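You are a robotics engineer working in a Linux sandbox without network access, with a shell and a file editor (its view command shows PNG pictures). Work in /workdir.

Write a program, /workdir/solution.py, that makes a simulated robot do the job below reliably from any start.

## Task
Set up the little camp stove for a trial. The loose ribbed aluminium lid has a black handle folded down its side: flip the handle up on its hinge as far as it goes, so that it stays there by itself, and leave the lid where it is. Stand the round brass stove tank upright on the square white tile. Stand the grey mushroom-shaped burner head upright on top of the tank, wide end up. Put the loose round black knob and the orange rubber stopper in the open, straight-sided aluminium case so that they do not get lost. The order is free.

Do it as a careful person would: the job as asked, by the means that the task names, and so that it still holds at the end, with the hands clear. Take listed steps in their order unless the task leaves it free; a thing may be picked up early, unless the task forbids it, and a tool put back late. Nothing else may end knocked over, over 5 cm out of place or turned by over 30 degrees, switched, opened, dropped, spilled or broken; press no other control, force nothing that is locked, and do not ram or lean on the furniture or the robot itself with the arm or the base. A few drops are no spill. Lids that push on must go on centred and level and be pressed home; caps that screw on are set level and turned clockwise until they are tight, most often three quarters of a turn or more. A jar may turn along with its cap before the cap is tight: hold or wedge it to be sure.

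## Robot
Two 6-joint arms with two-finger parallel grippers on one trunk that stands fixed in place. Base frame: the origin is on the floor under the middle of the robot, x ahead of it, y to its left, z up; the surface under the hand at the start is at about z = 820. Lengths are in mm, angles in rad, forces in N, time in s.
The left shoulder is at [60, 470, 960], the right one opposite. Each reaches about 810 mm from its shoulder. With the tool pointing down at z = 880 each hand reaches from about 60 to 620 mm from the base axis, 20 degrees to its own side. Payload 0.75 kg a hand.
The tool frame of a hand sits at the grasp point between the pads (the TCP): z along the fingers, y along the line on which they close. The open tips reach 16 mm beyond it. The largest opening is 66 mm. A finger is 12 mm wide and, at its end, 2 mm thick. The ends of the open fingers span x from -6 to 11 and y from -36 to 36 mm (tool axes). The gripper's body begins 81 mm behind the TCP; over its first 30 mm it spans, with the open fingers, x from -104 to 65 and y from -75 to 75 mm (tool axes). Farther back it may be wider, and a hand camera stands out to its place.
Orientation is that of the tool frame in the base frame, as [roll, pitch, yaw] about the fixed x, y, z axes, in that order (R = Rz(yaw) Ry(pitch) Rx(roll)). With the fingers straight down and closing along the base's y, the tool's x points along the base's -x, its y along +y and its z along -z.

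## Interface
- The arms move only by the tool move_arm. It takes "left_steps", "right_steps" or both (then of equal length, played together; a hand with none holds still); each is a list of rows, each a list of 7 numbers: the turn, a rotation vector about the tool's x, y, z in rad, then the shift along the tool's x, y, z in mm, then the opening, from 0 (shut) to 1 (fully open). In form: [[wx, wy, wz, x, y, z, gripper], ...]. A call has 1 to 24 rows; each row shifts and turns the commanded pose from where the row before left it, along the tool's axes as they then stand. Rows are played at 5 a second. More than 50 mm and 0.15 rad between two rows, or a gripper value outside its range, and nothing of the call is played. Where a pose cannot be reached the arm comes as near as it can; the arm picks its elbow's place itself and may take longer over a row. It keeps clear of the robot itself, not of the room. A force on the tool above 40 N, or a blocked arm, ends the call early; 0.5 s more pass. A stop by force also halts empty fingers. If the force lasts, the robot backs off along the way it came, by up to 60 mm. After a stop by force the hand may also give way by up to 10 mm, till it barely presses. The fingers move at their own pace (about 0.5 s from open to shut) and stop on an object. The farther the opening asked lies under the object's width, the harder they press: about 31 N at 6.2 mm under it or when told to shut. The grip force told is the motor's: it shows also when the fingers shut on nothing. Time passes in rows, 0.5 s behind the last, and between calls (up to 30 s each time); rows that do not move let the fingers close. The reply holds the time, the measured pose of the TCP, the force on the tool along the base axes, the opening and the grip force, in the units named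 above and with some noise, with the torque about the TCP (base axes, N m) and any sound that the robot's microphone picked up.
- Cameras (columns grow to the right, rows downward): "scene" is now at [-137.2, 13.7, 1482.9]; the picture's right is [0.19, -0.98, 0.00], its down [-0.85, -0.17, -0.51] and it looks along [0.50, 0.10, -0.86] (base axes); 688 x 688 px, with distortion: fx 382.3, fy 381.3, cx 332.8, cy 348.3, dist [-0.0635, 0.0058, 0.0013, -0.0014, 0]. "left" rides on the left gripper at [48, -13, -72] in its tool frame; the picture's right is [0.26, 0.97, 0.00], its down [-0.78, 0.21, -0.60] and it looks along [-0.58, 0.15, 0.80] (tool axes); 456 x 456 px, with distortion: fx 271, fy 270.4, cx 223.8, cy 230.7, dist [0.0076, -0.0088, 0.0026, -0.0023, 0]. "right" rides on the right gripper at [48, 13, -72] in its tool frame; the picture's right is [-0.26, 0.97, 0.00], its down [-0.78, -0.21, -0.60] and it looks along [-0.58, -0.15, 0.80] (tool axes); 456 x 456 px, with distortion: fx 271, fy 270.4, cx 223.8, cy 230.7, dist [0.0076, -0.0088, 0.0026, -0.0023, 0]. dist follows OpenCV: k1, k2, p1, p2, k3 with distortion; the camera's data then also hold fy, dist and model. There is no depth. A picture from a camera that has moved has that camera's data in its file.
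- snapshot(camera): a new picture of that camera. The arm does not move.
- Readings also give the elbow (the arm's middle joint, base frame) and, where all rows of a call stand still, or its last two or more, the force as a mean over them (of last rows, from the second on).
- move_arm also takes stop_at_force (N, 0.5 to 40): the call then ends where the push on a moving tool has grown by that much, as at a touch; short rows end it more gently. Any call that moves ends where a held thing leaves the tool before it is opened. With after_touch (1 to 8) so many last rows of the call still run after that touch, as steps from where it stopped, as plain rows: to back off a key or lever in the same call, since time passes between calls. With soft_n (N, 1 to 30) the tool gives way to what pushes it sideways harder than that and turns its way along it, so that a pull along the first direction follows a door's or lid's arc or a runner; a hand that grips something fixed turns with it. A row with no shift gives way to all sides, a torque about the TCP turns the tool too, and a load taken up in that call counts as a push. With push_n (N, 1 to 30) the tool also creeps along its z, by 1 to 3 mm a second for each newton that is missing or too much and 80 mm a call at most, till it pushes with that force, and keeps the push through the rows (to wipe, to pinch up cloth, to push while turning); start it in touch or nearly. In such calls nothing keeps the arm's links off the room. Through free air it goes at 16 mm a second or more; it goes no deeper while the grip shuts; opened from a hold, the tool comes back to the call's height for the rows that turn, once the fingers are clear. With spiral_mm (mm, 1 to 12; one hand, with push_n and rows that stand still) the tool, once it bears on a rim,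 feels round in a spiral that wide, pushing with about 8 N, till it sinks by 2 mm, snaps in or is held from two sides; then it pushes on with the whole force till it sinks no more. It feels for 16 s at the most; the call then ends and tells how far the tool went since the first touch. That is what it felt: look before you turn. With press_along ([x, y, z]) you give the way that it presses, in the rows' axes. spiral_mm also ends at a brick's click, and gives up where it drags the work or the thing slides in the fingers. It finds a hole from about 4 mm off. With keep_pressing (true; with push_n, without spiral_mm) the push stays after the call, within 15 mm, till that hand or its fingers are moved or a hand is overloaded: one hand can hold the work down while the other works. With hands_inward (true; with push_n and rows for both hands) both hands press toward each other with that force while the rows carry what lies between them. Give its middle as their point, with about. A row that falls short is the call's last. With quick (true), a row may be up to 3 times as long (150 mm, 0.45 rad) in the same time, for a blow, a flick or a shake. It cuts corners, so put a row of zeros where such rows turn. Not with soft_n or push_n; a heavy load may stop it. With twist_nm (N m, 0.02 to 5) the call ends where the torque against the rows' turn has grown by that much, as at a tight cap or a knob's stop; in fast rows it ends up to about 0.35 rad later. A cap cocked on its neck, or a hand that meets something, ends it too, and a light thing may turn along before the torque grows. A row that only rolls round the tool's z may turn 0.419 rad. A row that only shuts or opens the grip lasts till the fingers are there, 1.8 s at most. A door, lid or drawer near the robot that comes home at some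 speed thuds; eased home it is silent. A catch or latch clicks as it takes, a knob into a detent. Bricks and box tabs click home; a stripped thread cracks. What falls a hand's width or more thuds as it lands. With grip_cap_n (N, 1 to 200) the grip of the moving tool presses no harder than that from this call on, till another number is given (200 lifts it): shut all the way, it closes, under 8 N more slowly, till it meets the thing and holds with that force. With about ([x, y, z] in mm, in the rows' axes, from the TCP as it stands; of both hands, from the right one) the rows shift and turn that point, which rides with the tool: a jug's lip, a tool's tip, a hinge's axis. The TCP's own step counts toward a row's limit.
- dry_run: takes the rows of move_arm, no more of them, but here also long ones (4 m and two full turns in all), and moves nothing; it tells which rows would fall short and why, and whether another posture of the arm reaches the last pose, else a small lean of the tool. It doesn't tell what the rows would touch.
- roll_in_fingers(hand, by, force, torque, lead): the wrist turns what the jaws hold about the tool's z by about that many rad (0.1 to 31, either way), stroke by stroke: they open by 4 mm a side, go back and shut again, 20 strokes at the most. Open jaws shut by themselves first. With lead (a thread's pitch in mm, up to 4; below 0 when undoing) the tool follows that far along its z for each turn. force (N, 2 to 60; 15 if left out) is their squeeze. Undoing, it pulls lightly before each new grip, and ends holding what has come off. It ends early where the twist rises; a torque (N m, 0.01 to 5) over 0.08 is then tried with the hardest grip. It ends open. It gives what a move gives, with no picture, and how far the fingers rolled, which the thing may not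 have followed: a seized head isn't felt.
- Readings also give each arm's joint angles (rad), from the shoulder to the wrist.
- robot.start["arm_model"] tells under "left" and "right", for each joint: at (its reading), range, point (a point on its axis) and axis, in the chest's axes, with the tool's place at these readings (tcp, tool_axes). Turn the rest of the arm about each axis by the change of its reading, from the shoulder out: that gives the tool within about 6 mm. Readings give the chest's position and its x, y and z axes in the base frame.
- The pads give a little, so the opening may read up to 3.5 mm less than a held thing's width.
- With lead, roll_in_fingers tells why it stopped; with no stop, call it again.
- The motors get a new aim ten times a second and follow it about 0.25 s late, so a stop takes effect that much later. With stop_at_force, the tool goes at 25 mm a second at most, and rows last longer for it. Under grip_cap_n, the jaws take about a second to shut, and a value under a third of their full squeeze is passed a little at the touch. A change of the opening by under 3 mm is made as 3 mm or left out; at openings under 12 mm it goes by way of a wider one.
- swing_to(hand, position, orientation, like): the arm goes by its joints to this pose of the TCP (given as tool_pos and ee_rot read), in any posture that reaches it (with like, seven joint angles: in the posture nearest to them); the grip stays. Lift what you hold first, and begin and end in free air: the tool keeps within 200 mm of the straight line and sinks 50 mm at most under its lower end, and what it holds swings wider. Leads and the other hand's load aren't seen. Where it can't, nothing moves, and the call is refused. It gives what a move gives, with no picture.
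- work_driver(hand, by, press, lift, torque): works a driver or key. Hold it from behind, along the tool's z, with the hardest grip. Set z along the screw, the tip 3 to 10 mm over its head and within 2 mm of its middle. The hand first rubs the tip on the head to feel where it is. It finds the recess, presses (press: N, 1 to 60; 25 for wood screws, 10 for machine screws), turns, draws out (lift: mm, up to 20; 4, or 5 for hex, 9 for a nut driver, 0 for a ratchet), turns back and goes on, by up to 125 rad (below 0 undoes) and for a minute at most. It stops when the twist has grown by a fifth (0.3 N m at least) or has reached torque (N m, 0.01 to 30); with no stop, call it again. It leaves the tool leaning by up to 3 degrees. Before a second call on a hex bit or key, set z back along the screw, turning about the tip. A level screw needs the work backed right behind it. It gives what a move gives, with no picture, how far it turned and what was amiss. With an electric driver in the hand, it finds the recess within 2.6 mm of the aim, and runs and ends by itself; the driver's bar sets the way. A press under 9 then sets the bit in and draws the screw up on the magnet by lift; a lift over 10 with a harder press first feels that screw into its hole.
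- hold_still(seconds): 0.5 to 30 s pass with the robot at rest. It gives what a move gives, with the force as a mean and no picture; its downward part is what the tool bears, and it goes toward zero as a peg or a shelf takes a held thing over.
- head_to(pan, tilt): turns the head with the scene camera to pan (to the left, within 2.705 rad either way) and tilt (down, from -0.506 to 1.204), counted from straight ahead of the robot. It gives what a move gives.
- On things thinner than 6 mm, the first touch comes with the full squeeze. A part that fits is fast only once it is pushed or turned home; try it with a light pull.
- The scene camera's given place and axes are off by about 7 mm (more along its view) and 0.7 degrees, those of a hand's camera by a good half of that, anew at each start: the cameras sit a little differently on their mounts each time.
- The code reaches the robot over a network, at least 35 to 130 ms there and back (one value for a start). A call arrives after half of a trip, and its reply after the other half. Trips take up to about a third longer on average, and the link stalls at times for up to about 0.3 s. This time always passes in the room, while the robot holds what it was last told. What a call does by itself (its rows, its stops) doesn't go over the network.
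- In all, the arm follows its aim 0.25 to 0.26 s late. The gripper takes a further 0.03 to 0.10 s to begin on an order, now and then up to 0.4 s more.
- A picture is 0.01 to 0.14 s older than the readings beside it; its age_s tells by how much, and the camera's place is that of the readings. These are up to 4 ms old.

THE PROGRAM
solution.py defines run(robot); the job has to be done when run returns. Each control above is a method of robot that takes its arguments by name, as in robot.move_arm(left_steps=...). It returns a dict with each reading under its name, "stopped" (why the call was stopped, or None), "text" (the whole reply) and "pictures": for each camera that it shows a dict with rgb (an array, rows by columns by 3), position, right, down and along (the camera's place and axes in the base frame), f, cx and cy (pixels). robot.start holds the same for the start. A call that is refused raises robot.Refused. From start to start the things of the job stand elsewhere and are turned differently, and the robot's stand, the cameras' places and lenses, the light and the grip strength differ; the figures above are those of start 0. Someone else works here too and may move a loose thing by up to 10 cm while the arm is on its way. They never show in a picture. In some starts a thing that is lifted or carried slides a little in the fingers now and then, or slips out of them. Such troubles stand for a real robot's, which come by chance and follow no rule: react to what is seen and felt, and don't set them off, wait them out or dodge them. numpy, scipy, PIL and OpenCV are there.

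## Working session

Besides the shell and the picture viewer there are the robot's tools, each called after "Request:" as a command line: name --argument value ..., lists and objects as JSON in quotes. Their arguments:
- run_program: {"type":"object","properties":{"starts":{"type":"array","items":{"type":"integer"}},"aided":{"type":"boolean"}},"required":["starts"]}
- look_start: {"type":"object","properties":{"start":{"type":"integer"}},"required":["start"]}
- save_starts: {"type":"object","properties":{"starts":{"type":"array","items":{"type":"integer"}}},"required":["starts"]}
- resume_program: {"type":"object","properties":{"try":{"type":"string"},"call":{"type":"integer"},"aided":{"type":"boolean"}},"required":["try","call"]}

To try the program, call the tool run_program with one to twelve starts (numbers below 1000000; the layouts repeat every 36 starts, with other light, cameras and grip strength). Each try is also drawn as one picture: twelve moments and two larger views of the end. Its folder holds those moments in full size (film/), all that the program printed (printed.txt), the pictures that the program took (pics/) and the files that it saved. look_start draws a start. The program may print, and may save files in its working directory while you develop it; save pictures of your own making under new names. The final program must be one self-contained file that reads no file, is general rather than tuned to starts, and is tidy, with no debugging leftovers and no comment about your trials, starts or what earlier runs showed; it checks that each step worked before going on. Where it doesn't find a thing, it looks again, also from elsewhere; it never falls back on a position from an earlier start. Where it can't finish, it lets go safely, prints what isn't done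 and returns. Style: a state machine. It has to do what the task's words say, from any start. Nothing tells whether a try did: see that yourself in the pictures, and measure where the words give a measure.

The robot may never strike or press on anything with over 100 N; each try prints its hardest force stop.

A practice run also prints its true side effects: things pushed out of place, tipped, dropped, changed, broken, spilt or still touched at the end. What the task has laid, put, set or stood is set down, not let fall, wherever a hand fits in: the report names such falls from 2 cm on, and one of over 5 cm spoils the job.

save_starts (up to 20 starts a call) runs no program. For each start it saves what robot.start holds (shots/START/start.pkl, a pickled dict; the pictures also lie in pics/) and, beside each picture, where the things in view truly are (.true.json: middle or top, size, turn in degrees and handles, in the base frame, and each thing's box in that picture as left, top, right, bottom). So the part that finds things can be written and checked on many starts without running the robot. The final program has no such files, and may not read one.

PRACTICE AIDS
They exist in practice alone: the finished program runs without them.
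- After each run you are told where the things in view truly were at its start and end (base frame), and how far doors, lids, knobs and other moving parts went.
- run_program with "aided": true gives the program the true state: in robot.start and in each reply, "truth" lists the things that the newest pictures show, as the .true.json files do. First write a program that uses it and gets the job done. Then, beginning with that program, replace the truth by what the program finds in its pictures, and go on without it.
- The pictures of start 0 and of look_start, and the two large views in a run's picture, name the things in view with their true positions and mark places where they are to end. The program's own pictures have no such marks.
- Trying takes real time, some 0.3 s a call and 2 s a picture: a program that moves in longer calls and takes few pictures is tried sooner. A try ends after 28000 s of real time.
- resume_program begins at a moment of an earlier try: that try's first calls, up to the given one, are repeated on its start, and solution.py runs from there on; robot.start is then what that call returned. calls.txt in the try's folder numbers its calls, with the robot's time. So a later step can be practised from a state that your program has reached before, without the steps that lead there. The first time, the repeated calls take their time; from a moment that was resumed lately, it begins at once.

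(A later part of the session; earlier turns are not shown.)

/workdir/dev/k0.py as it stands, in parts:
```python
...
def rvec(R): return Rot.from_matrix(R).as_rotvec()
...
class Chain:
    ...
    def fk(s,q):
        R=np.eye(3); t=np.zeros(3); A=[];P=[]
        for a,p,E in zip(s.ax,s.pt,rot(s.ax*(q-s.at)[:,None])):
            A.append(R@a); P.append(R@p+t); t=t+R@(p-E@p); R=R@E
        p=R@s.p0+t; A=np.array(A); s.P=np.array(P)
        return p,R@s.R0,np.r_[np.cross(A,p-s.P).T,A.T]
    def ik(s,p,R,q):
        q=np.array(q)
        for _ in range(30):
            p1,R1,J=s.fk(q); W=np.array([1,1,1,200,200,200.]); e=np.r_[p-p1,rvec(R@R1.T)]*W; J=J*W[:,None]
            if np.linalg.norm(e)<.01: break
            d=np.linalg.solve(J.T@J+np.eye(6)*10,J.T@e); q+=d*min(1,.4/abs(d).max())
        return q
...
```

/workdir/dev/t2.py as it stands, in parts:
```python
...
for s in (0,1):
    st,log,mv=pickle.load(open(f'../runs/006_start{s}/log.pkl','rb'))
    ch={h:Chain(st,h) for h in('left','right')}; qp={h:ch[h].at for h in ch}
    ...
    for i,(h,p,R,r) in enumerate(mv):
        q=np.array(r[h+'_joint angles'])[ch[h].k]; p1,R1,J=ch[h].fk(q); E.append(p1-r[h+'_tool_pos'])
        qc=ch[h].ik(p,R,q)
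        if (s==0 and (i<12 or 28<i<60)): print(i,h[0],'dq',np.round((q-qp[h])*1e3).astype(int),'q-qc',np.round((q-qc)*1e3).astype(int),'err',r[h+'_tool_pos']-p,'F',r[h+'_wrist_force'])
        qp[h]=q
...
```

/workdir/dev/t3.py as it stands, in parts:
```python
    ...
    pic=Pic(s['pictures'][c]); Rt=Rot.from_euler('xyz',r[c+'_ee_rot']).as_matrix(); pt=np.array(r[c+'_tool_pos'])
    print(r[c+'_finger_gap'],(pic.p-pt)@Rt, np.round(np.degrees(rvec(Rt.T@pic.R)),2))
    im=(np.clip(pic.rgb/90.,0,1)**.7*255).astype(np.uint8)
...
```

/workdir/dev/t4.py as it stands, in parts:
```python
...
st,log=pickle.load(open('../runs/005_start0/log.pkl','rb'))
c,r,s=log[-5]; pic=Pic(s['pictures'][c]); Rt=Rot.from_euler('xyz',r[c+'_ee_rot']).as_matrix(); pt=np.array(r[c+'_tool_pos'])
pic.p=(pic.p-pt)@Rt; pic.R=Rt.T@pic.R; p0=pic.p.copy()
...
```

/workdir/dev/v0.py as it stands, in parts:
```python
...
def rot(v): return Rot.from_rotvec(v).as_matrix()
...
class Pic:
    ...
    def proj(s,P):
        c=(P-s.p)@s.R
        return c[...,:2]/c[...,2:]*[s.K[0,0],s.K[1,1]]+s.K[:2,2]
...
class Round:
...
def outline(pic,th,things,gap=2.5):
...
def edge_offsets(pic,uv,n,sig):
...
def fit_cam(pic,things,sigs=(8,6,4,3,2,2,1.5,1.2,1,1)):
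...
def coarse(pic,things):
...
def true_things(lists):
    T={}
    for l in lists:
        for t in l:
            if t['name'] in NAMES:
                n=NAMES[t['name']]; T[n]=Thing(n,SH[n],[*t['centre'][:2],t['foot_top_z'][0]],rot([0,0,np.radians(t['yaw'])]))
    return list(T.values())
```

```bash
cd /workdir/dev; cat > t5.py <<'E'
import pickle
from v0 import *
from scipy.optimize import least_squares
from scipy.sparse import lil_matrix
from PIL import Image
np.set_printoptions(linewidth=200,suppress=True,precision=2)
S=[]
def add(key,c,r,d):
    pic=Pic(d); Rt=Rot.from_euler('xyz',r[c+'_ee_rot']).as_matrix(); pt=np.array(r[c+'_tool_pos'])
    pic.p=(pic.p-pt)@Rt; pic.R=Rt.T@pic.R; S.append((key,c,pic,r[c+'_finger_gap']))
for s in range(36):
    st=pickle.load(open(f'../shots/{s}/start.pkl','rb'))
    for c in('left','right'): add((s,c),c,st,st['pictures'][c])
for s in (0,1,2,4,7,9):
    st,log,mv=pickle.load(open(f'../runs/006_start{s}/log.pkl','rb'))
    for c,r,p in log:
        if c!='scene' and 30<r[c+'_finger_gap']<60: add((s,c),c,r,p['pictures'][c])
M={}
for c in('left','right'):
    ps=np.array([p.p for k,cc,p,g in S if cc==c]); Rs=Rot.from_matrix([p.R for k,cc,p,g in S if cc==c]); M[c]=(ps.mean(0),Rs.mean().as_matrix())
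    print(c,ps.mean(0),ps.std(0),np.degrees((Rs*Rs.mean().inv()).as_rotvec()).std(0),np.degrees(Rs.mean().as_rotvec()))
keys=sorted({k for k,*_ in S}); ki={k:i for i,k in enumerate(keys)}
L0=np.array([[[4.4,1.5,16.5],[15.4,22.3,-34]],[[-4.4,0,16.5],[-24,7,-50]],[[4.4,0,16.5],[-4.4,0,16.5]]])
T=[np.linspace(.05,.75,24),np.linspace(.04,.8,24),np.linspace(.2,.8,6)]
def pts(L,g):
    P=[];D=[]
    for sg in(-1,1):
        for l,t in zip(L,T):
            l=(l+[0,g/2,0])*[1,sg,1]; P.append(l[0]+t[:,None]*(l[1]-l[0])); D.append(np.tile(l[1]-l[0],(len(t),1)))
    return np.concatenate(P),np.concatenate(D)
def setp(pic,c,o): pic.p=M[c][0]+o[:3]; pic.R=rot(o[3:])@M[c][1]
def getL(x): 
    L=L0.copy(); L[0,0]=x[0:3]; L[0,1,:2]=x[3:5]; L[1,0]=x[5:8]; L[1,1,:2]=x[8:10]; L[2,0]=[x[0],x[6],x[2]]; L[2,1]=x[5:8]; return L
x=np.r_[L0[0,0],L0[0,1,:2],L0[1,0],L0[1,1,:2],np.zeros(6*len(keys))]; x0=x.copy()
for k,c,pic,g in S:
    if g<60: continue
    gx=cv2.Sobel(pic.img,cv2.CV_32F,1,0)/8; gy=cv2.Sobel(pic.img,cv2.CV_32F,0,1)/8
    P,D=pts(L0,g); setp(pic,c,np.zeros(6)); t=pic.proj(P+D*.01)-pic.proj(P); n=t[:,::-1]*[-1,1]/np.linalg.norm(t,axis=1)[:,None]
    cen=np.repeat([[-5,-g/2-8,-30],[-5,g/2+8,-30]],len(P)//2,0); n*=np.sign(((pic.proj(P)-pic.proj(cen))*n).sum(1))[:,None]
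    a=np.arange(-7,7.1,1); G=np.stack(np.meshgrid(a,a,a),-1).reshape(-1,3); uv=np.clip(np.round(pic.proj(P[None]-G[:,None])).astype(int),3,452)
    e=cv2.GaussianBlur(gx.mean(2),(0,0),1.5)[uv[...,1],uv[...,0]]*n[:,0]+cv2.GaussianBlur(gy.mean(2),(0,0),1.5)[uv[...,1],uv[...,0]]*n[:,1]
    x[10+6*ki[k]:][:3]=G[(e/(abs(e)+4)).mean(1).argmax()]
for sig in (3,2,1.5,1,1):
    obs=[]
    for k,c,pic,g in S:
        setp(pic,c,x[10+6*ki[k]:][:6]); P,D=pts(getL(x),g); uv=pic.proj(P); t=pic.proj(P+D*.01)-uv; n=t[:,::-1]*[-1,1]/np.linalg.norm(t,axis=1)[:,None]
        d,w,st=edge_offsets(pic,uv,n,sig); w=w*(uv>6).all(1)*(uv<449).all(1); obs.append((uv+n*d[:,None],n,np.sqrt(w)))
    def res(x):
        L=getL(x); e=[]
        for (k,c,pic,g),(uv,n,w) in zip(S,obs):
            setp(pic,c,x[10+6*ki[k]:][:6]); e.append(((pic.proj(pts(L,g)[0])-uv)*n).sum(1)*w/.5)
        return np.r_[np.concatenate(e),(x[10:].reshape(-1,6)/[2.5,2.5,2.5,.004,.004,.004]).ravel(),(x-x0)[:10]/1.5]
    m=len(obs[0][0]); sp=lil_matrix((len(res(x)),len(x)),dtype=int); sp[:m*len(S),:10]=1
    for i,(k,*_) in enumerate(S): sp[i*m:(i+1)*m,10+6*ki[k]:16+6*ki[k]]=1
    for j in range(len(x)-10): sp[m*len(S)+j,10+j]=1
    for j in range(10): sp[m*len(S)+len(x)-10+j,j]=1
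    r=least_squares(res,x,jac_sparsity=sp,loss='soft_l1',x_scale='jac',max_nfev=15); x=r.x
    print(sig,np.std(r.fun[:m*len(S)])*.5,x[:10])
O=x[10:].reshape(-1,6); print(O[:,:3].mean(0),O[:,:3].std(0),abs(O[:,:3]).max(0),np.degrees(O[:,3:]).std(0))
print([(k,O[ki[k]][:3]) for k in keys[:6]])
print('q',np.sort([o[2].mean() for o in obs])[:10])
pickle.dump({k:O[ki[k]] for k in keys},open('mounts.pkl','wb'))
E
python3 t5.py
```

```text
left [ 48.27 -12.89 -71.94] [0.69 0.71 0.41] [0.06 0.05 0.07] [-31.15 -23.97  72.43]
right [ 48.29  12.73 -72.59] [0.54 0.35 0.4 ] [0.07 0.06 0.07] [-25.68 -33.37 100.78]
3 0.8538703308245132 [  4.61   1.75  16.27  15.39  22.08  -4.2    0.31  11.67 -25.62   6.15]
2 0.40925643361136954 [  7.77   2.46  16.37  18.14  23.8   -1.86  -0.1   16.81 -25.89   6.53]
1.5 0.261651947220431 [  7.87   2.27  16.37  18.09  23.93  -1.82  -0.09  16.48 -25.91   6.57]
1 0.20822510399541516 [  7.89   2.29  16.35  18.11  23.89  -1.81  -0.09  16.44 -25.89   6.58]
1 0.20574795190636475 [  7.89   2.29  16.36  18.13  23.88  -1.8   -0.09  16.45 -25.89   6.58]
[-0.3   0.96 -0.01] [3.12 2.54 3.1 ] [7.02 5.78 9.3 ] [0.28 0.22 0.28]
[((0, 'left'), array([ 4.44, -2.81, -4.4 ])), ((0, 'right'), array([ 7.02, -0.18, -3.52])), ((1, 'left'), array([2.34, 1.6 , 1.98])), ((1, 'right'), array([-2.3 ,  3.62,  3.97])), ((2, 'left'), array([-3.87,  5.05,  1.79])), ((2, 'right'), array([ 0.07, -0.88,  3.78]))]
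q [0.46 0.52 0.52 0.54 0.57 0.58 0.72 0.78 0.79 0.79]
```

```bash
cd /workdir/dev; cat > ds.py <<'E'
import pickle,json
from v0 import *
from k0 import Chain
MOUNT=pickle.load(open('mounts.pkl','rb'))
M={'left':([48.27,-12.89,-71.94],rot(np.radians([-31.15,-23.97,72.43]))),'right':([48.29,12.73,-72.59],rot(np.radians([-25.68,-33.37,100.78])))}
def box(*rows): return np.array([[x,y,z] for z,x0,x1,y0,y1 in rows for x in(x0,x1) for y in(y0,y1)])
FING=[box((16.4,-1.8,7.9,0,2.3),(-35,-20.5,18.3,5,24),(-57,-28.5,18,7,25)),box((-35,0,18.3,5,24),(-42,0,24,6,25),(-54,0,25,7,25),(-66,-20,20,7,25))]
def fmask(pic,cp,cR,gap):
    p,R=pic.p,pic.R; pic.p,pic.R=cp,cR; m=np.zeros(pic.rgb.shape[:2],np.uint8)
    for part in FING:
        for sg in(-1,1): cv2.fillConvexPoly(m,cv2.convexHull(np.round(pic.proj((part+[0,gap/2,0])*[1,sg,1])).astype(np.int32)),1)
    pic.p,pic.R=p,R; return cv2.dilate(m,np.ones((9,9)))
def load(s,run='006'):
    st,log,mv=pickle.load(open(f'../runs/{run}_start{s}/log.pkl','rb')); out=[]
    ch={h:Chain(st,h) for h in('left','right')}; known=[st['truth']]
    for c,r,p in [(c,st,st) for c in('left','right')]+log:
        known.append(p['truth']); pic=Pic(p['pictures'][c]); pic.c=c; pic.things=true_things(known); pic.s=s
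        if c!='scene':
            o=MOUNT[s,c]; pic.cp=M[c][0]+o[:3]; pic.cR=rot(o[3:])@M[c][1]; pic.mask=fmask(pic,pic.cp,pic.cR,r[c+'_finger_gap'])
            pic.ch=ch[c]; q=np.array(r[c+'_joint angles'])[ch[c].k]; Rt=pic.R@M[c][1].T; pic.q=ch[c].ik(pic.p-Rt@M[c][0],Rt,q); pic.F=r[c+'_wrist_force']
        out.append(pic)
    return out
def edges(pic,sig):
    W=[];N=[];L=[];nm=[];K=[]
    for th in pic.things:
        P,n,k=outline(pic,th,pic.things); W.append(P@th.R.T+th.p); N.append(n); L.append(P); nm+=[th.name]*len(P); K.append(k)
    W=np.concatenate(W);N=np.concatenate(N); uv=pic.proj(W)
    d,w,st=edge_offsets(pic,uv,N,sig); c=(W-pic.p)@pic.R; f=pic.K[0,0]
    g=np.c_[N*f/c[:,2:],-(N*c[:,:2]).sum(1)*f/c[:,2]**2]@pic.R.T
    return dict(W=W,g=g,d=d,w=w,st=st,L=np.concatenate(L),nm=np.array(nm),k=np.concatenate(K),J=np.c_[-g,-np.cross(W-pic.p,g)])
def grav(ch,q):
    p,R,J=ch.fk(q); P=ch.P; A=J[3:].T
    pts=[(P[1]+P[2])/2,(P[2]+P[4])/2,p-R[:,2]*130]; ms=[.8,.8,.7]; tau=np.zeros(6)
    for j in range(1,6):
        for i,(x,m) in enumerate(zip(pts,ms)):
            if j<=(1,3,5)[i]: tau[j]+=np.cross(x-P[j],[0,0,-9.8e-3*m])@A[j]
    return tau
E
cat > t6.py <<'E'
from ds import *
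import sys
np.set_printoptions(linewidth=220,suppress=True,precision=1)
def pose(pic,x,e):
    tau=grav(pic.ch,pic.q); B=np.c_[np.eye(6),np.diag(tau)[:,[1,2,4]]]
    p,R,J=pic.ch.fk(pic.q+B@x[:9]); cp=p+R@pic.cp; Jc=np.r_[J[:3]+np.cross(J[3:].T,cp-p).T,J[3:]]
    pic.p=cp+x[9:12]+e[:3]; pic.R=rot(e[3:])@R@rot(x[12:15])@pic.cR
    return np.c_[Jc@B,np.r_[np.eye(3),np.zeros((3,3))],np.r_[np.zeros((3,3)),R]]
PR=1/np.array([.03]*6+[.01,.01,.03]+[2]*3+[.004]*3)**2; PE=1/np.array([1.5]*3+[.01]*3)**2
ALL=[]
for s in map(int,sys.argv[1:]):
    pics=load(s)
    for c in('left','right'):
        ps=[p for p in pics if p.c==c]; x=np.zeros(15); E=np.zeros((len(ps),6))
        p=ps[0]; pose(p,x,E[0]); p0,R0=p.p.copy(),p.R.copy(); p.p0,p.R0=p0,R0; coarse(p,p.things); fit_cam(p,p.things); y=np.r_[p.p-p0,rvec(p.R@R0.T)]
        G=pose(p,x,E[0]); x=np.linalg.solve(G.T@(G*PE[:,None])+np.diag(PR),G.T@(PE*y))
        for it,sig in enumerate((8,6,5,4,3,3,2,2,1.5,1.2,1,1)):
            n=15+6*len(ps); H=np.diag(np.r_[PR,np.tile(PE,len(ps))]); b=-H@np.r_[x,E.ravel()]; Q=[]
            for i,p in enumerate(ps):
                G=np.c_[pose(p,x,E[i]),np.eye(6)]; e=edges(p,sig); p.e=e; w=e['w']/sig**2*.3; idx=np.r_[:15,15+6*i:21+6*i]; J=e['J']@G
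                H[np.ix_(idx,idx)]+=J.T@(J*w[:,None]); b[idx]+=J.T@(w*e['d']); Q.append(np.mean((abs(e['d'])<1)&(e['st']>.3)))
            d=np.linalg.solve(H,b); x+=d[:15]; E+=d[15:].reshape(-1,6)
        print(s,c,'dq',np.degrees(x[:6]),'c',np.degrees(x[6:9]),'t',x[9:12],'m',np.degrees(x[12:]),'res',E[:,:3].std(0),np.round(np.degrees(E[:,3:].std(0)),2),'Qmin %.2f'%min(Q))
        if s==0:
            for p,e,q in zip(ps,E,Q): print('   ',np.round(p.q,2),e[:3],np.round(np.degrees(e[3:]),1),round(q,2))
        ALL+=ps
pickle.dump(ALL,open('../tmp/all.pkl','wb'))
E
time python3 t6.py 0 1 2 4 7 9
```

```text
0 left dq [ 1.3  0.3 -0.2 -3.8  1.   1.1] c [ 0.  -0.1  0.3] t [ 0.9 -2.4  0. ] m [ 0.1 -0.  -0. ] res [0.7 0.5 0.7] [0.2 0.2 0.1] Qmin 0.57
    [1.  0.1 1.2 0.  1.8 1. ] [ 0.5 -0.3 -0.5] [-0.1 -0.  -0.1] 0.9
    [ 0.6 -0.4  1.9  0.   1.6  0.3] [ 0.1 -0.1  0.1] [-0.1 -0.1  0.1] 1.0
    [ 0.7  0.1  1.6  0.   1.4 -0. ] [-0.7  0.3 -0.1] [-0.  -0.1 -0. ] 0.83
    [ 0.7  0.2  1.8  0.   1.2 -0. ] [-0.9  0.6 -0.2] [-0.1 -0.3  0. ] 0.77
    [0.7 0.2 1.8 0.  1.2 1.2] [-0.5 -0.9 -0.7] [ 0.3 -0.  -0.1] 0.61
    [ 0.7  0.2  1.8  0.   1.2 -1. ] [0.7 0.3 1.6] [0.3 0.4 0.2] 0.89
    [ 0.7 -0.1  2.3  0.   0.5 -0. ] [ 0.1  0.7 -1.4] [-0.4  0.1  0.1] 0.57
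    [ 0.4 -0.   2.   0.   1.1 -0. ] [-0.  -0.9 -0.1] [ 0.4 -0.1  0. ] 0.68
    [ 0.4 -0.2  2.3  0.   0.7 -0. ] [ 0.7 -0.8  0.3] [ 0.6 -0.1 -0.3] 0.65
    [ 0.4 -0.   2.   0.   1.2  1.5] [ 0.1 -0.3  1.1] [ 0.1 -0.2  0.1] 1.0
    [ 1.   0.3  1.6 -0.   1.   0. ] [ 0.3 -0.6 -0.1] [0.1 0.2 0.1] 0.75
    [ 1.   0.3  1.6  0.   1.  -0. ] [ 0.3 -0.7 -0.1] [0.2 0.2 0.1] 0.77
    [ 0.8  0.4  1.4  0.   1.  -0. ] [-0.6  0.4  0.4] [ 0.1 -0.1  0.1] 0.82
    [0.8 0.3 1.6 0.  0.9 1. ] [-0.7  0.4  0.4] [-0.  -0.  -0.2] 0.75
    [ 1.2  0.3  1.6 -0.   0.8  0. ] [ 1.7  0.4 -0.5] [-0.1  0.4 -0. ] 0.73
    [ 0.7  0.1  1.6  0.   1.4 -0. ] [-0.6  0.2 -0.1] [-0.1 -0.1 -0. ] 0.84
0 right dq [-0.1 -0.6  0.3  2.6 -2.9 -1.8] c [-0.   0.2 -0.4] t [-0.1 -3.1 -1.8] m [-0.2 -0.   0. ] res [0.8 0.6 1. ] [0.1 0.2 0.2] Qmin 0.46
    [1.1 0.2 1.2 0.  1.7 1. ] [ 0.5 -1.3  0.2] [ 0.2 -0.  -0.4] 0.83
    [ 0.6 -0.4  2.   0.   1.6  0.3] [ 0.3 -0.  -0.5] [ 0.1  0.1 -0.2] 0.82
    [1.  0.1 1.6 0.  1.4 0. ] [ 0.4 -0.5 -0.5] [ 0.2 -0.  -0.1] 0.81
    [ 1.   0.1  1.8  0.   1.2 -0. ] [-0.2  0.5 -0.3] [ 0.2 -0.1  0. ] 0.69
    [1.  0.2 1.8 0.  1.2 1. ] [-0.2 -0.7  0.5] [0.2 0.2 0.3] 0.69
    [ 1.   0.2  1.8 -0.   1.2 -1. ] [1.6 0.2 0. ] [0.3 0.4 0.2] 0.46
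    [0.9 0.4 1.5 0.  1.3 0.7] [-0.3 -0.4 -1.5] [-0.1  0.1 -0.1] 0.66
    [ 0.9  0.6  1.1 -0.   1.7  0.7] [-1.8 -0.8 -1.3] [-0.1 -0.4 -0.1] 0.63
    [ 0.8  0.1  2.   0.   0.6 -0. ] [ 1.1 -0.2 -1.6] [0.1 0.4 0.2] 0.69
    [ 1.1  0.2  1.6 -0.   1.1 -0. ] [-0.   0.4  1.1] [-0.  -0.  -0.2] 0.69
    [ 1.1  0.1  2.  -0.   0.6  0. ] [-1.4  1.3  2. ] [-0.2 -0.1  0. ] 0.69
    [ 1.1  0.3  1.6 -0.   1.   1.2] [0.  0.5 1.3] [-0.   0.1 -0.1] 0.64
    [1.  0.1 1.6 0.  1.4 2.2] [-0.8 -0.4 -0.7] [-0.  -0.2  0.4] 0.7
    [1.  0.1 1.8 0.  1.2 1. ] [ 0.5 -0.5  0.9] [0.1 0.2 0.1] 0.68
    [ 0.6 -0.4  1.9  0.   1.6  0.3] [ 0.3 -0.  -0.6] [ 0.1  0.1 -0.2] 0.79
1 left dq [ 0.1 -0.1  0.3 -0.9  1.3 -1.4] c [ 0.1 -0.1  0.3] t [ 3.4 -1.9  1.5] m [0.1 0.1 0. ] res [0.6 0.6 0.7] [0.1 0.2 0.1] Qmin 0.56
1 right dq [-0.8  2.2 -0.4  1.1  2.  -4.5] c [-0.3  0.  -0. ] t [ 4.7 -4.3  0.6] m [-0.3  0.1 -0. ] res [1.2 1.  1.7] [0.4 0.3 0.2] Qmin 0.56
2 left dq [ 0.6  0.8 -0.4 -2.7  2.7 -1.4] c [ 0.  -0.3  0.4] t [ 2.4 -0.7  1.3] m [0.1 0.1 0. ] res [0.5 0.8 0.5] [0.2 0.2 0.2] Qmin 0.30
2 right dq [-0.9  1.3 -0.2  2.1 -0.   5.2] c [-0.3  0.2  0.2] t [ 2.4 -1.3 -0.8] m [-0.1  0.1  0.1] res [0.7 1.  1.3] [0.3 0.3 0.2] Qmin 0.60
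4 left dq [ 0.1  0.3  0.  -1.3  1.7 -0.2] c [ 0.  -0.2  0.2] t [ 3.  -1.6  0.2] m [0.1 0.1 0. ] res [0.7 0.5 0.6] [0.2 0.4 0.1] Qmin 0.69
4 right dq [ 0.1  0.6  0.3  0.3 -0.8  0.4] c [-0.1  0.  -0.3] t [ 1.3 -0.7 -1.3] m [-0.   0.1 -0.1] res [0.7 0.6 1. ] [0.2 0.2 0.2] Qmin 0.58
7 left dq [-0.1  0.6  0.3 -0.3  1.9  0.8] c [-0.1 -0.2  0.5] t [ 3.6 -0.3  1.3] m [ 0.1  0.  -0. ] res [0.5 0.8 0.4] [0.3 0.2 0.2] Qmin 0.61
7 right dq [-0.8  0.3  0.1  2.9 -0.4  1.6] c [-0.2  0.2 -0.2] t [ 2.6 -1.7 -0.9] m [-0.1  0.2 -0. ] res [1.  0.7 0.8] [0.2 0.3 0.2] Qmin 0.55
9 left dq [ 0.5 -0.5  0.6 -0.  -0.9  1. ] c [ 0.  -0.3 -0.4] t [-1.9 -2.7 -0.3] m [ 0.1 -0.  -0.1] res [0.8 0.6 0.7] [0.1 0.2 0.1] Qmin 0.51
9 right dq [ 1.5  0.3  0.4 -3.7 -2.6  1.2] c [-0.1  0.2  0.4] t [-1.7  2.2 -0.3] m [-0.1  0.  -0. ] res [0.5 0.6 1.2] [0.2 0.2 0.2] Qmin 0.49
real	1m6.413s
user	1m2.947s
sys	0m4.032s
```

```bash
cd /workdir/dev; cat > t7.py <<'E'
from ds import *
from PIL import Image
ALL=pickle.load(open('../tmp/all.pkl','rb'))
def side(pic,th,ang=None,S=8,pad=6):
    d=th.p-pic.p; a=np.arctan2(d[1],d[0])+np.pi/2 if ang is None else ang; u=np.array([np.cos(a),np.sin(a),0])
    w=th.shape.r+pad; X,Y=np.meshgrid(np.arange(-w,w,1/S),np.arange(th.shape.h+22,-22,-1/S))
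    uv=pic.proj(th.p+X[...,None]*u+Y[...,None]*[0,0,1]).astype(np.float32)
    im=cv2.remap((np.clip(pic.rgb/200,0,1)**.6*255).astype(np.uint8),uv[...,0],uv[...,1],cv2.INTER_CUBIC)
    P,n,k=outline(pic,th,pic.things,2); W=P@th.R.T+th.p; nn=np.cross(u,[0,0,1]); t=((th.p-pic.p)@nn)/((W-pic.p)@nn); Q=pic.p+t[:,None]*(W-pic.p)-th.p
    for x,y in zip(Q@u,Q[:,2]): cv2.circle(im,(int((x+w)*S),int((th.shape.h+22-y)*S)),1,(0,255,0),-1)
    return im
rows=[]
for name in('tank','head','knob','stopper'):
    C=[]
    for p in ALL:
        th=[t for t in p.things if t.name==name][0]; d=th.p+[0,0,th.shape.h/2]-p.p; el=np.degrees(np.arctan2(-d[2],np.hypot(*d[:2])))
        n=(p.e['nm']==name).sum(); full=np.pi*(th.shape.r+th.shape.h/2)*271/np.linalg.norm(d)/2.5
        if el<52 and n>full*1.1 and p.s in(0,2,4,7): C.append((np.linalg.norm(d)+el*3,id(p),p,th))
    C.sort(key=lambda c:c[:2]); rows.append([cv2.resize(i,None,fx=600/len(i),fy=600/len(i),interpolation=cv2.INTER_AREA)[:600] for i in [side(p,th) for _,_,p,th in C[:2]]])
a=np.hstack(rows[0]+rows[1]); b=np.hstack(rows[2]+rows[3]); w=max(a.shape[1],b.shape[1])
Image.fromarray(np.vstack([np.pad(x,((0,0),(0,w-x.shape[1]),(0,0))) for x in(a,b)])).save('../tmp/a.png')
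E
python3 t7.py
```

```text
(no output)
```

View /workdir/tmp/a.png

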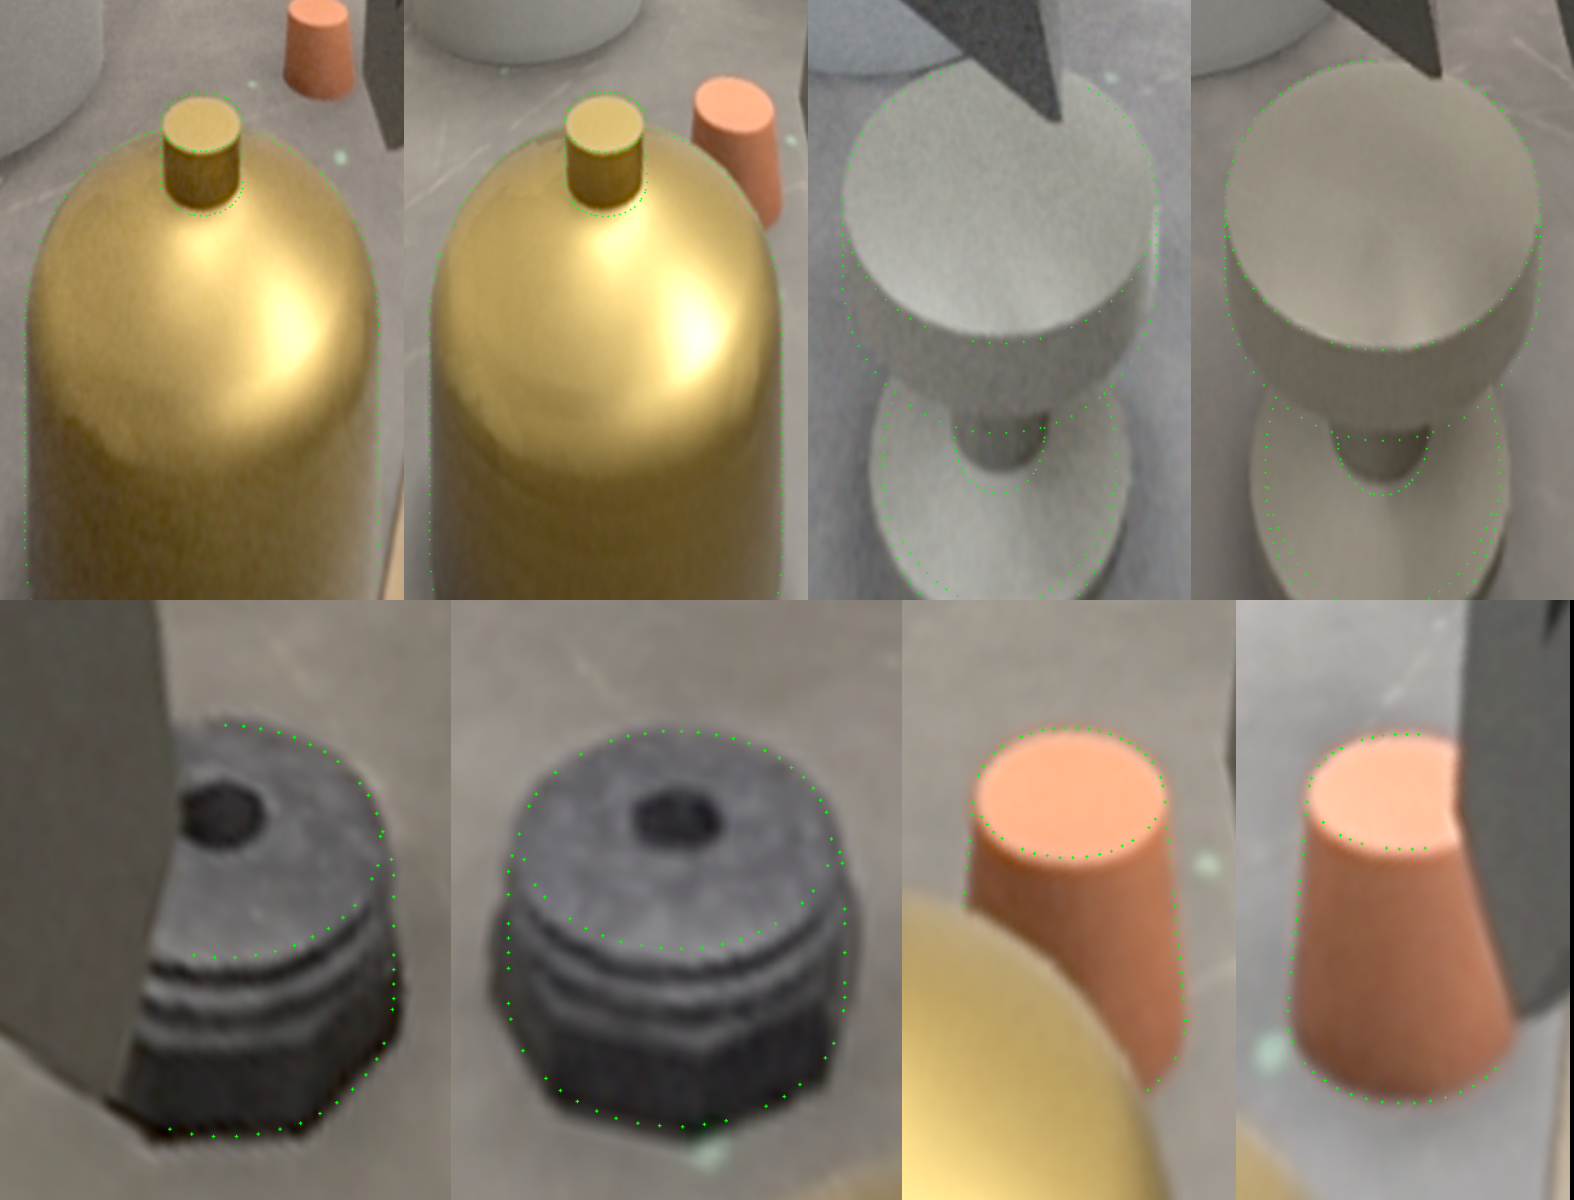

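```bash
cd /workdir/dev; cat > t8.py <<'E'
from ds import *
import v0
np.set_printoptions(linewidth=220,suppress=True,precision=1)
ALL=[p for p in pickle.load(open('../tmp/all.pkl','rb'))]
PROF=dict(
 tank=[(0,0),(29,0),(31,2),(31,39),(30.3,42),(28.6,44.6),(26,46.8),(18,51.5),(7,56),(7,66),(0,66)],
 head=[(0,0),(20,0),(20,4),(7,7),(7,36),(24,36),(24,46),(16,48.3),(8,49.6),(0,50)],
 stopper=[(0,0),(13.5,0),(11,26),(0,26)],
 knob=[(0,0),(18.3,0),(18.3,8),(17.3,12),(17,15),(4.5,18),(0,18)],
 case=[(0,0),(52,0),(52,75),(0,75)],
 lid=[(0,0),(55.5,0),(55.5,3),(54,4),(54,44),(53.2,48.3),(51,52),(47.5,54.7),(43,56),(0,57)])
PROF={k:np.array(v,float) for k,v in PROF.items()}; P0={k:v.copy() for k,v in PROF.items()}
for it,sig in enumerate((2.5,2,1.5,1.5,1.2,1.2,1,1)):
    SH={k:Round(v) for k,v in PROF.items()}; H={k:np.eye(v.size)*4 for k,v in PROF.items()}; b={k:-4*(v-P0[k]).ravel() for k,v in PROF.items()}; Q={k:[] for k in PROF}
    for p in ALL:
        for t in p.things:
            if t.name in SH: t.shape=SH[t.name]
        if it==0: p.p0,p.R0=p.p.copy(),p.R.copy()
        e=edges(p,sig); w=e['w']/sig**2*.3; PE=np.diag(1/np.array([1.]*3+[.004]*3)**2)
        x=np.linalg.solve(e['J'].T@(e['J']*w[:,None])+PE,e['J'].T@(w*e['d'])-PE@np.r_[p.p-p.p0,rvec(p.R@p.R0.T)])
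        p.p=p.p+x[:3]; p.R=rot(x[3:])@p.R; d=e['d']-e['J']@x; p.e=e
        for t in p.things:
            if t.name not in SH: continue
            m=e['nm']==t.name
            if not m.any(): continue
            L=e['L'][m]; rz=np.c_[np.hypot(L[:,0],L[:,1]),L[:,2]]; pr=PROF[t.name]; D=np.diff(pr,axis=0)
            tt=np.clip(((rz[:,None]-pr[:-1])*D).sum(2)/(D*D).sum(1),0,1); j=np.linalg.norm(rz[:,None]-pr[:-1]-tt[...,None]*D,axis=2).argmin(1); i=np.arange(len(j)); tt=tt[i,j]
            g=e['g'][m]@t.R; gg=np.c_[(g[:,:2]*L[:,:2]).sum(1)/rz[:,0],g[:,2]]
            J=np.zeros((len(j),len(pr),2)); J[i,j]=gg*(1-tt)[:,None]; J[i,j+1]=gg*tt[:,None]; J[:,[0,-1],0]=0; J[:,:2,1]=0; J=J.reshape(len(j),-1)
            H[t.name]+=J.T@(J*w[m,None]*.1); b[t.name]+=J.T@(w[m]*d[m]*.1); Q[t.name]+=list((abs(d[m])<1)&(e['st'][m]>.3))
    for k in PROF: PROF[k]=PROF[k]+np.linalg.solve(H[k],b[k]).reshape(-1,2)
for k in PROF: print(k,'%.2f'%np.mean(Q[k]),[tuple(float(x) for x in np.round(v,1)) for v in PROF[k]])
pickle.dump(ALL,open('../tmp/all2.pkl','wb'))
E
time python3 t8.py
cat > t9.py <<'E'
from ds import *
from PIL import Image
ALL=pickle.load(open('../tmp/all2.pkl','rb'))
a=np.radians(192.7); u=np.array([np.cos(a),np.sin(a),0]); v=np.cross([0,0,1],u); C=[]
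for p in ALL:
    th=[t for t in p.things if t.name=='lid'][0]; mid=th.p+u*50+[0,0,45]; d=p.p-mid; uv=p.proj(mid).astype(int)
    if (uv>40).all() and (uv<400).all() and not p.mask[uv[1],uv[0]] and np.linalg.norm(d)<230: C.append((-abs(d@v)/np.linalg.norm(d)**1.5,id(p),p,th,np.sign(d@v)))
C.sort(key=lambda c:c[:2]); ims=[]; S=7
for _,_,p,th,sg in C[:4]:
    X,Y=np.meshgrid(np.arange(15,75,1/S),np.arange(70,-5,-1/S)); uv=p.proj(th.p+X[...,None]*u+Y[...,None]*[0,0,1]+v*sg*7).astype(np.float32)
    im=cv2.remap((np.clip(p.rgb/200,0,1)**.6*255).astype(np.uint8),uv[...,0],uv[...,1],cv2.INTER_CUBIC)
    for x in range(20,75,10):
        for y in range(0,70,10): cv2.circle(im,((x-15)*S,(70-y)*S),2,(255,0,0),-1)
    for r,z in th.shape.g[:,:2]: cv2.circle(im,(int((r-15)*S),int((70-z)*S)),1,(0,255,0),-1)
    ims.append(im); print(p.s,np.round([(p.p-th.p)@u,(p.p-th.p)@v,(p.p-th.p)[2]]))
top=np.hstack(ims); ims=[]
C.sort(key=lambda c:abs((c[2].p-c[3].p)@v)+.3*np.linalg.norm(c[2].p-c[3].p))
for _,_,p,th,sg in C[:4]:
    X,Y=np.meshgrid(np.arange(15,75,1/S),np.arange(25,-25,-1/S)); uv=p.proj(th.p+X[...,None]*u+Y[...,None]*v+[0,0,59]).astype(np.float32)
    im=cv2.remap((np.clip(p.rgb/200,0,1)**.6*255).astype(np.uint8),uv[...,0],uv[...,1],cv2.INTER_CUBIC)
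    for x in range(20,75,10):
        for y in range(-20,25,10): cv2.circle(im,((x-15)*S,(25-y)*S),2,(255,0,0),-1)
    ims.append(im); print(p.s,np.round([(p.p-th.p)@u,(p.p-th.p)@v,(p.p-th.p)[2]]))
Image.fromarray(np.vstack([top,np.hstack(ims)])).save('../tmp/a.png')
E
python3 t9.py
```

```text
tank 0.93 [(0.0, 0.0), (29.1, 0.0), (30.9, 1.3), (30.7, 39.0), (30.1, 41.9), (28.6, 44.6), (26.1, 46.9), (18.0, 51.5), (6.9, 55.7), (7.0, 65.5), (0.0, 66.0)]
head 0.84 [(0.0, 0.0), (19.5, 0.0), (19.9, 3.9), (7.2, 7.2), (7.1, 36.0), (23.5, 35.8), (24.0, 46.1), (16.0, 48.3), (8.0, 49.6), (0.0, 50.0)]
stopper 0.98 [(0.0, 0.0), (13.4, 0.0), (11.0, 25.4), (0.0, 26.0)]
knob 0.85 [(0.0, 0.0), (18.1, 0.0), (18.5, 8.1), (17.7, 12.1), (17.4, 15.0), (4.5, 18.0), (0.0, 18.0)]
case 0.76 [(0.0, 0.0), (51.9, 0.0), (52.4, 74.8), (0.0, 75.0)]
lid 0.86 [(0.0, 0.0), (56.3, 0.0), (54.6, 3.2), (54.6, 3.6), (54.1, 44.0), (54.1, 48.6), (51.8, 52.8), (47.8, 55.3), (43.0, 56.0), (0.0, 57.0)]
1 [  54. -186.  161.]
7 [ 98.  75. 150.]
0 [109.  78. 149.]
2 [101.  68. 143.]
1 [ 93. -13. 183.]
7 [ 97. -11. 188.]
1 [ 93.  15. 178.]
2 [ 96. -15. 184.]
real	0m41.068s
user	0m38.347s
sys	0m2.647s
```

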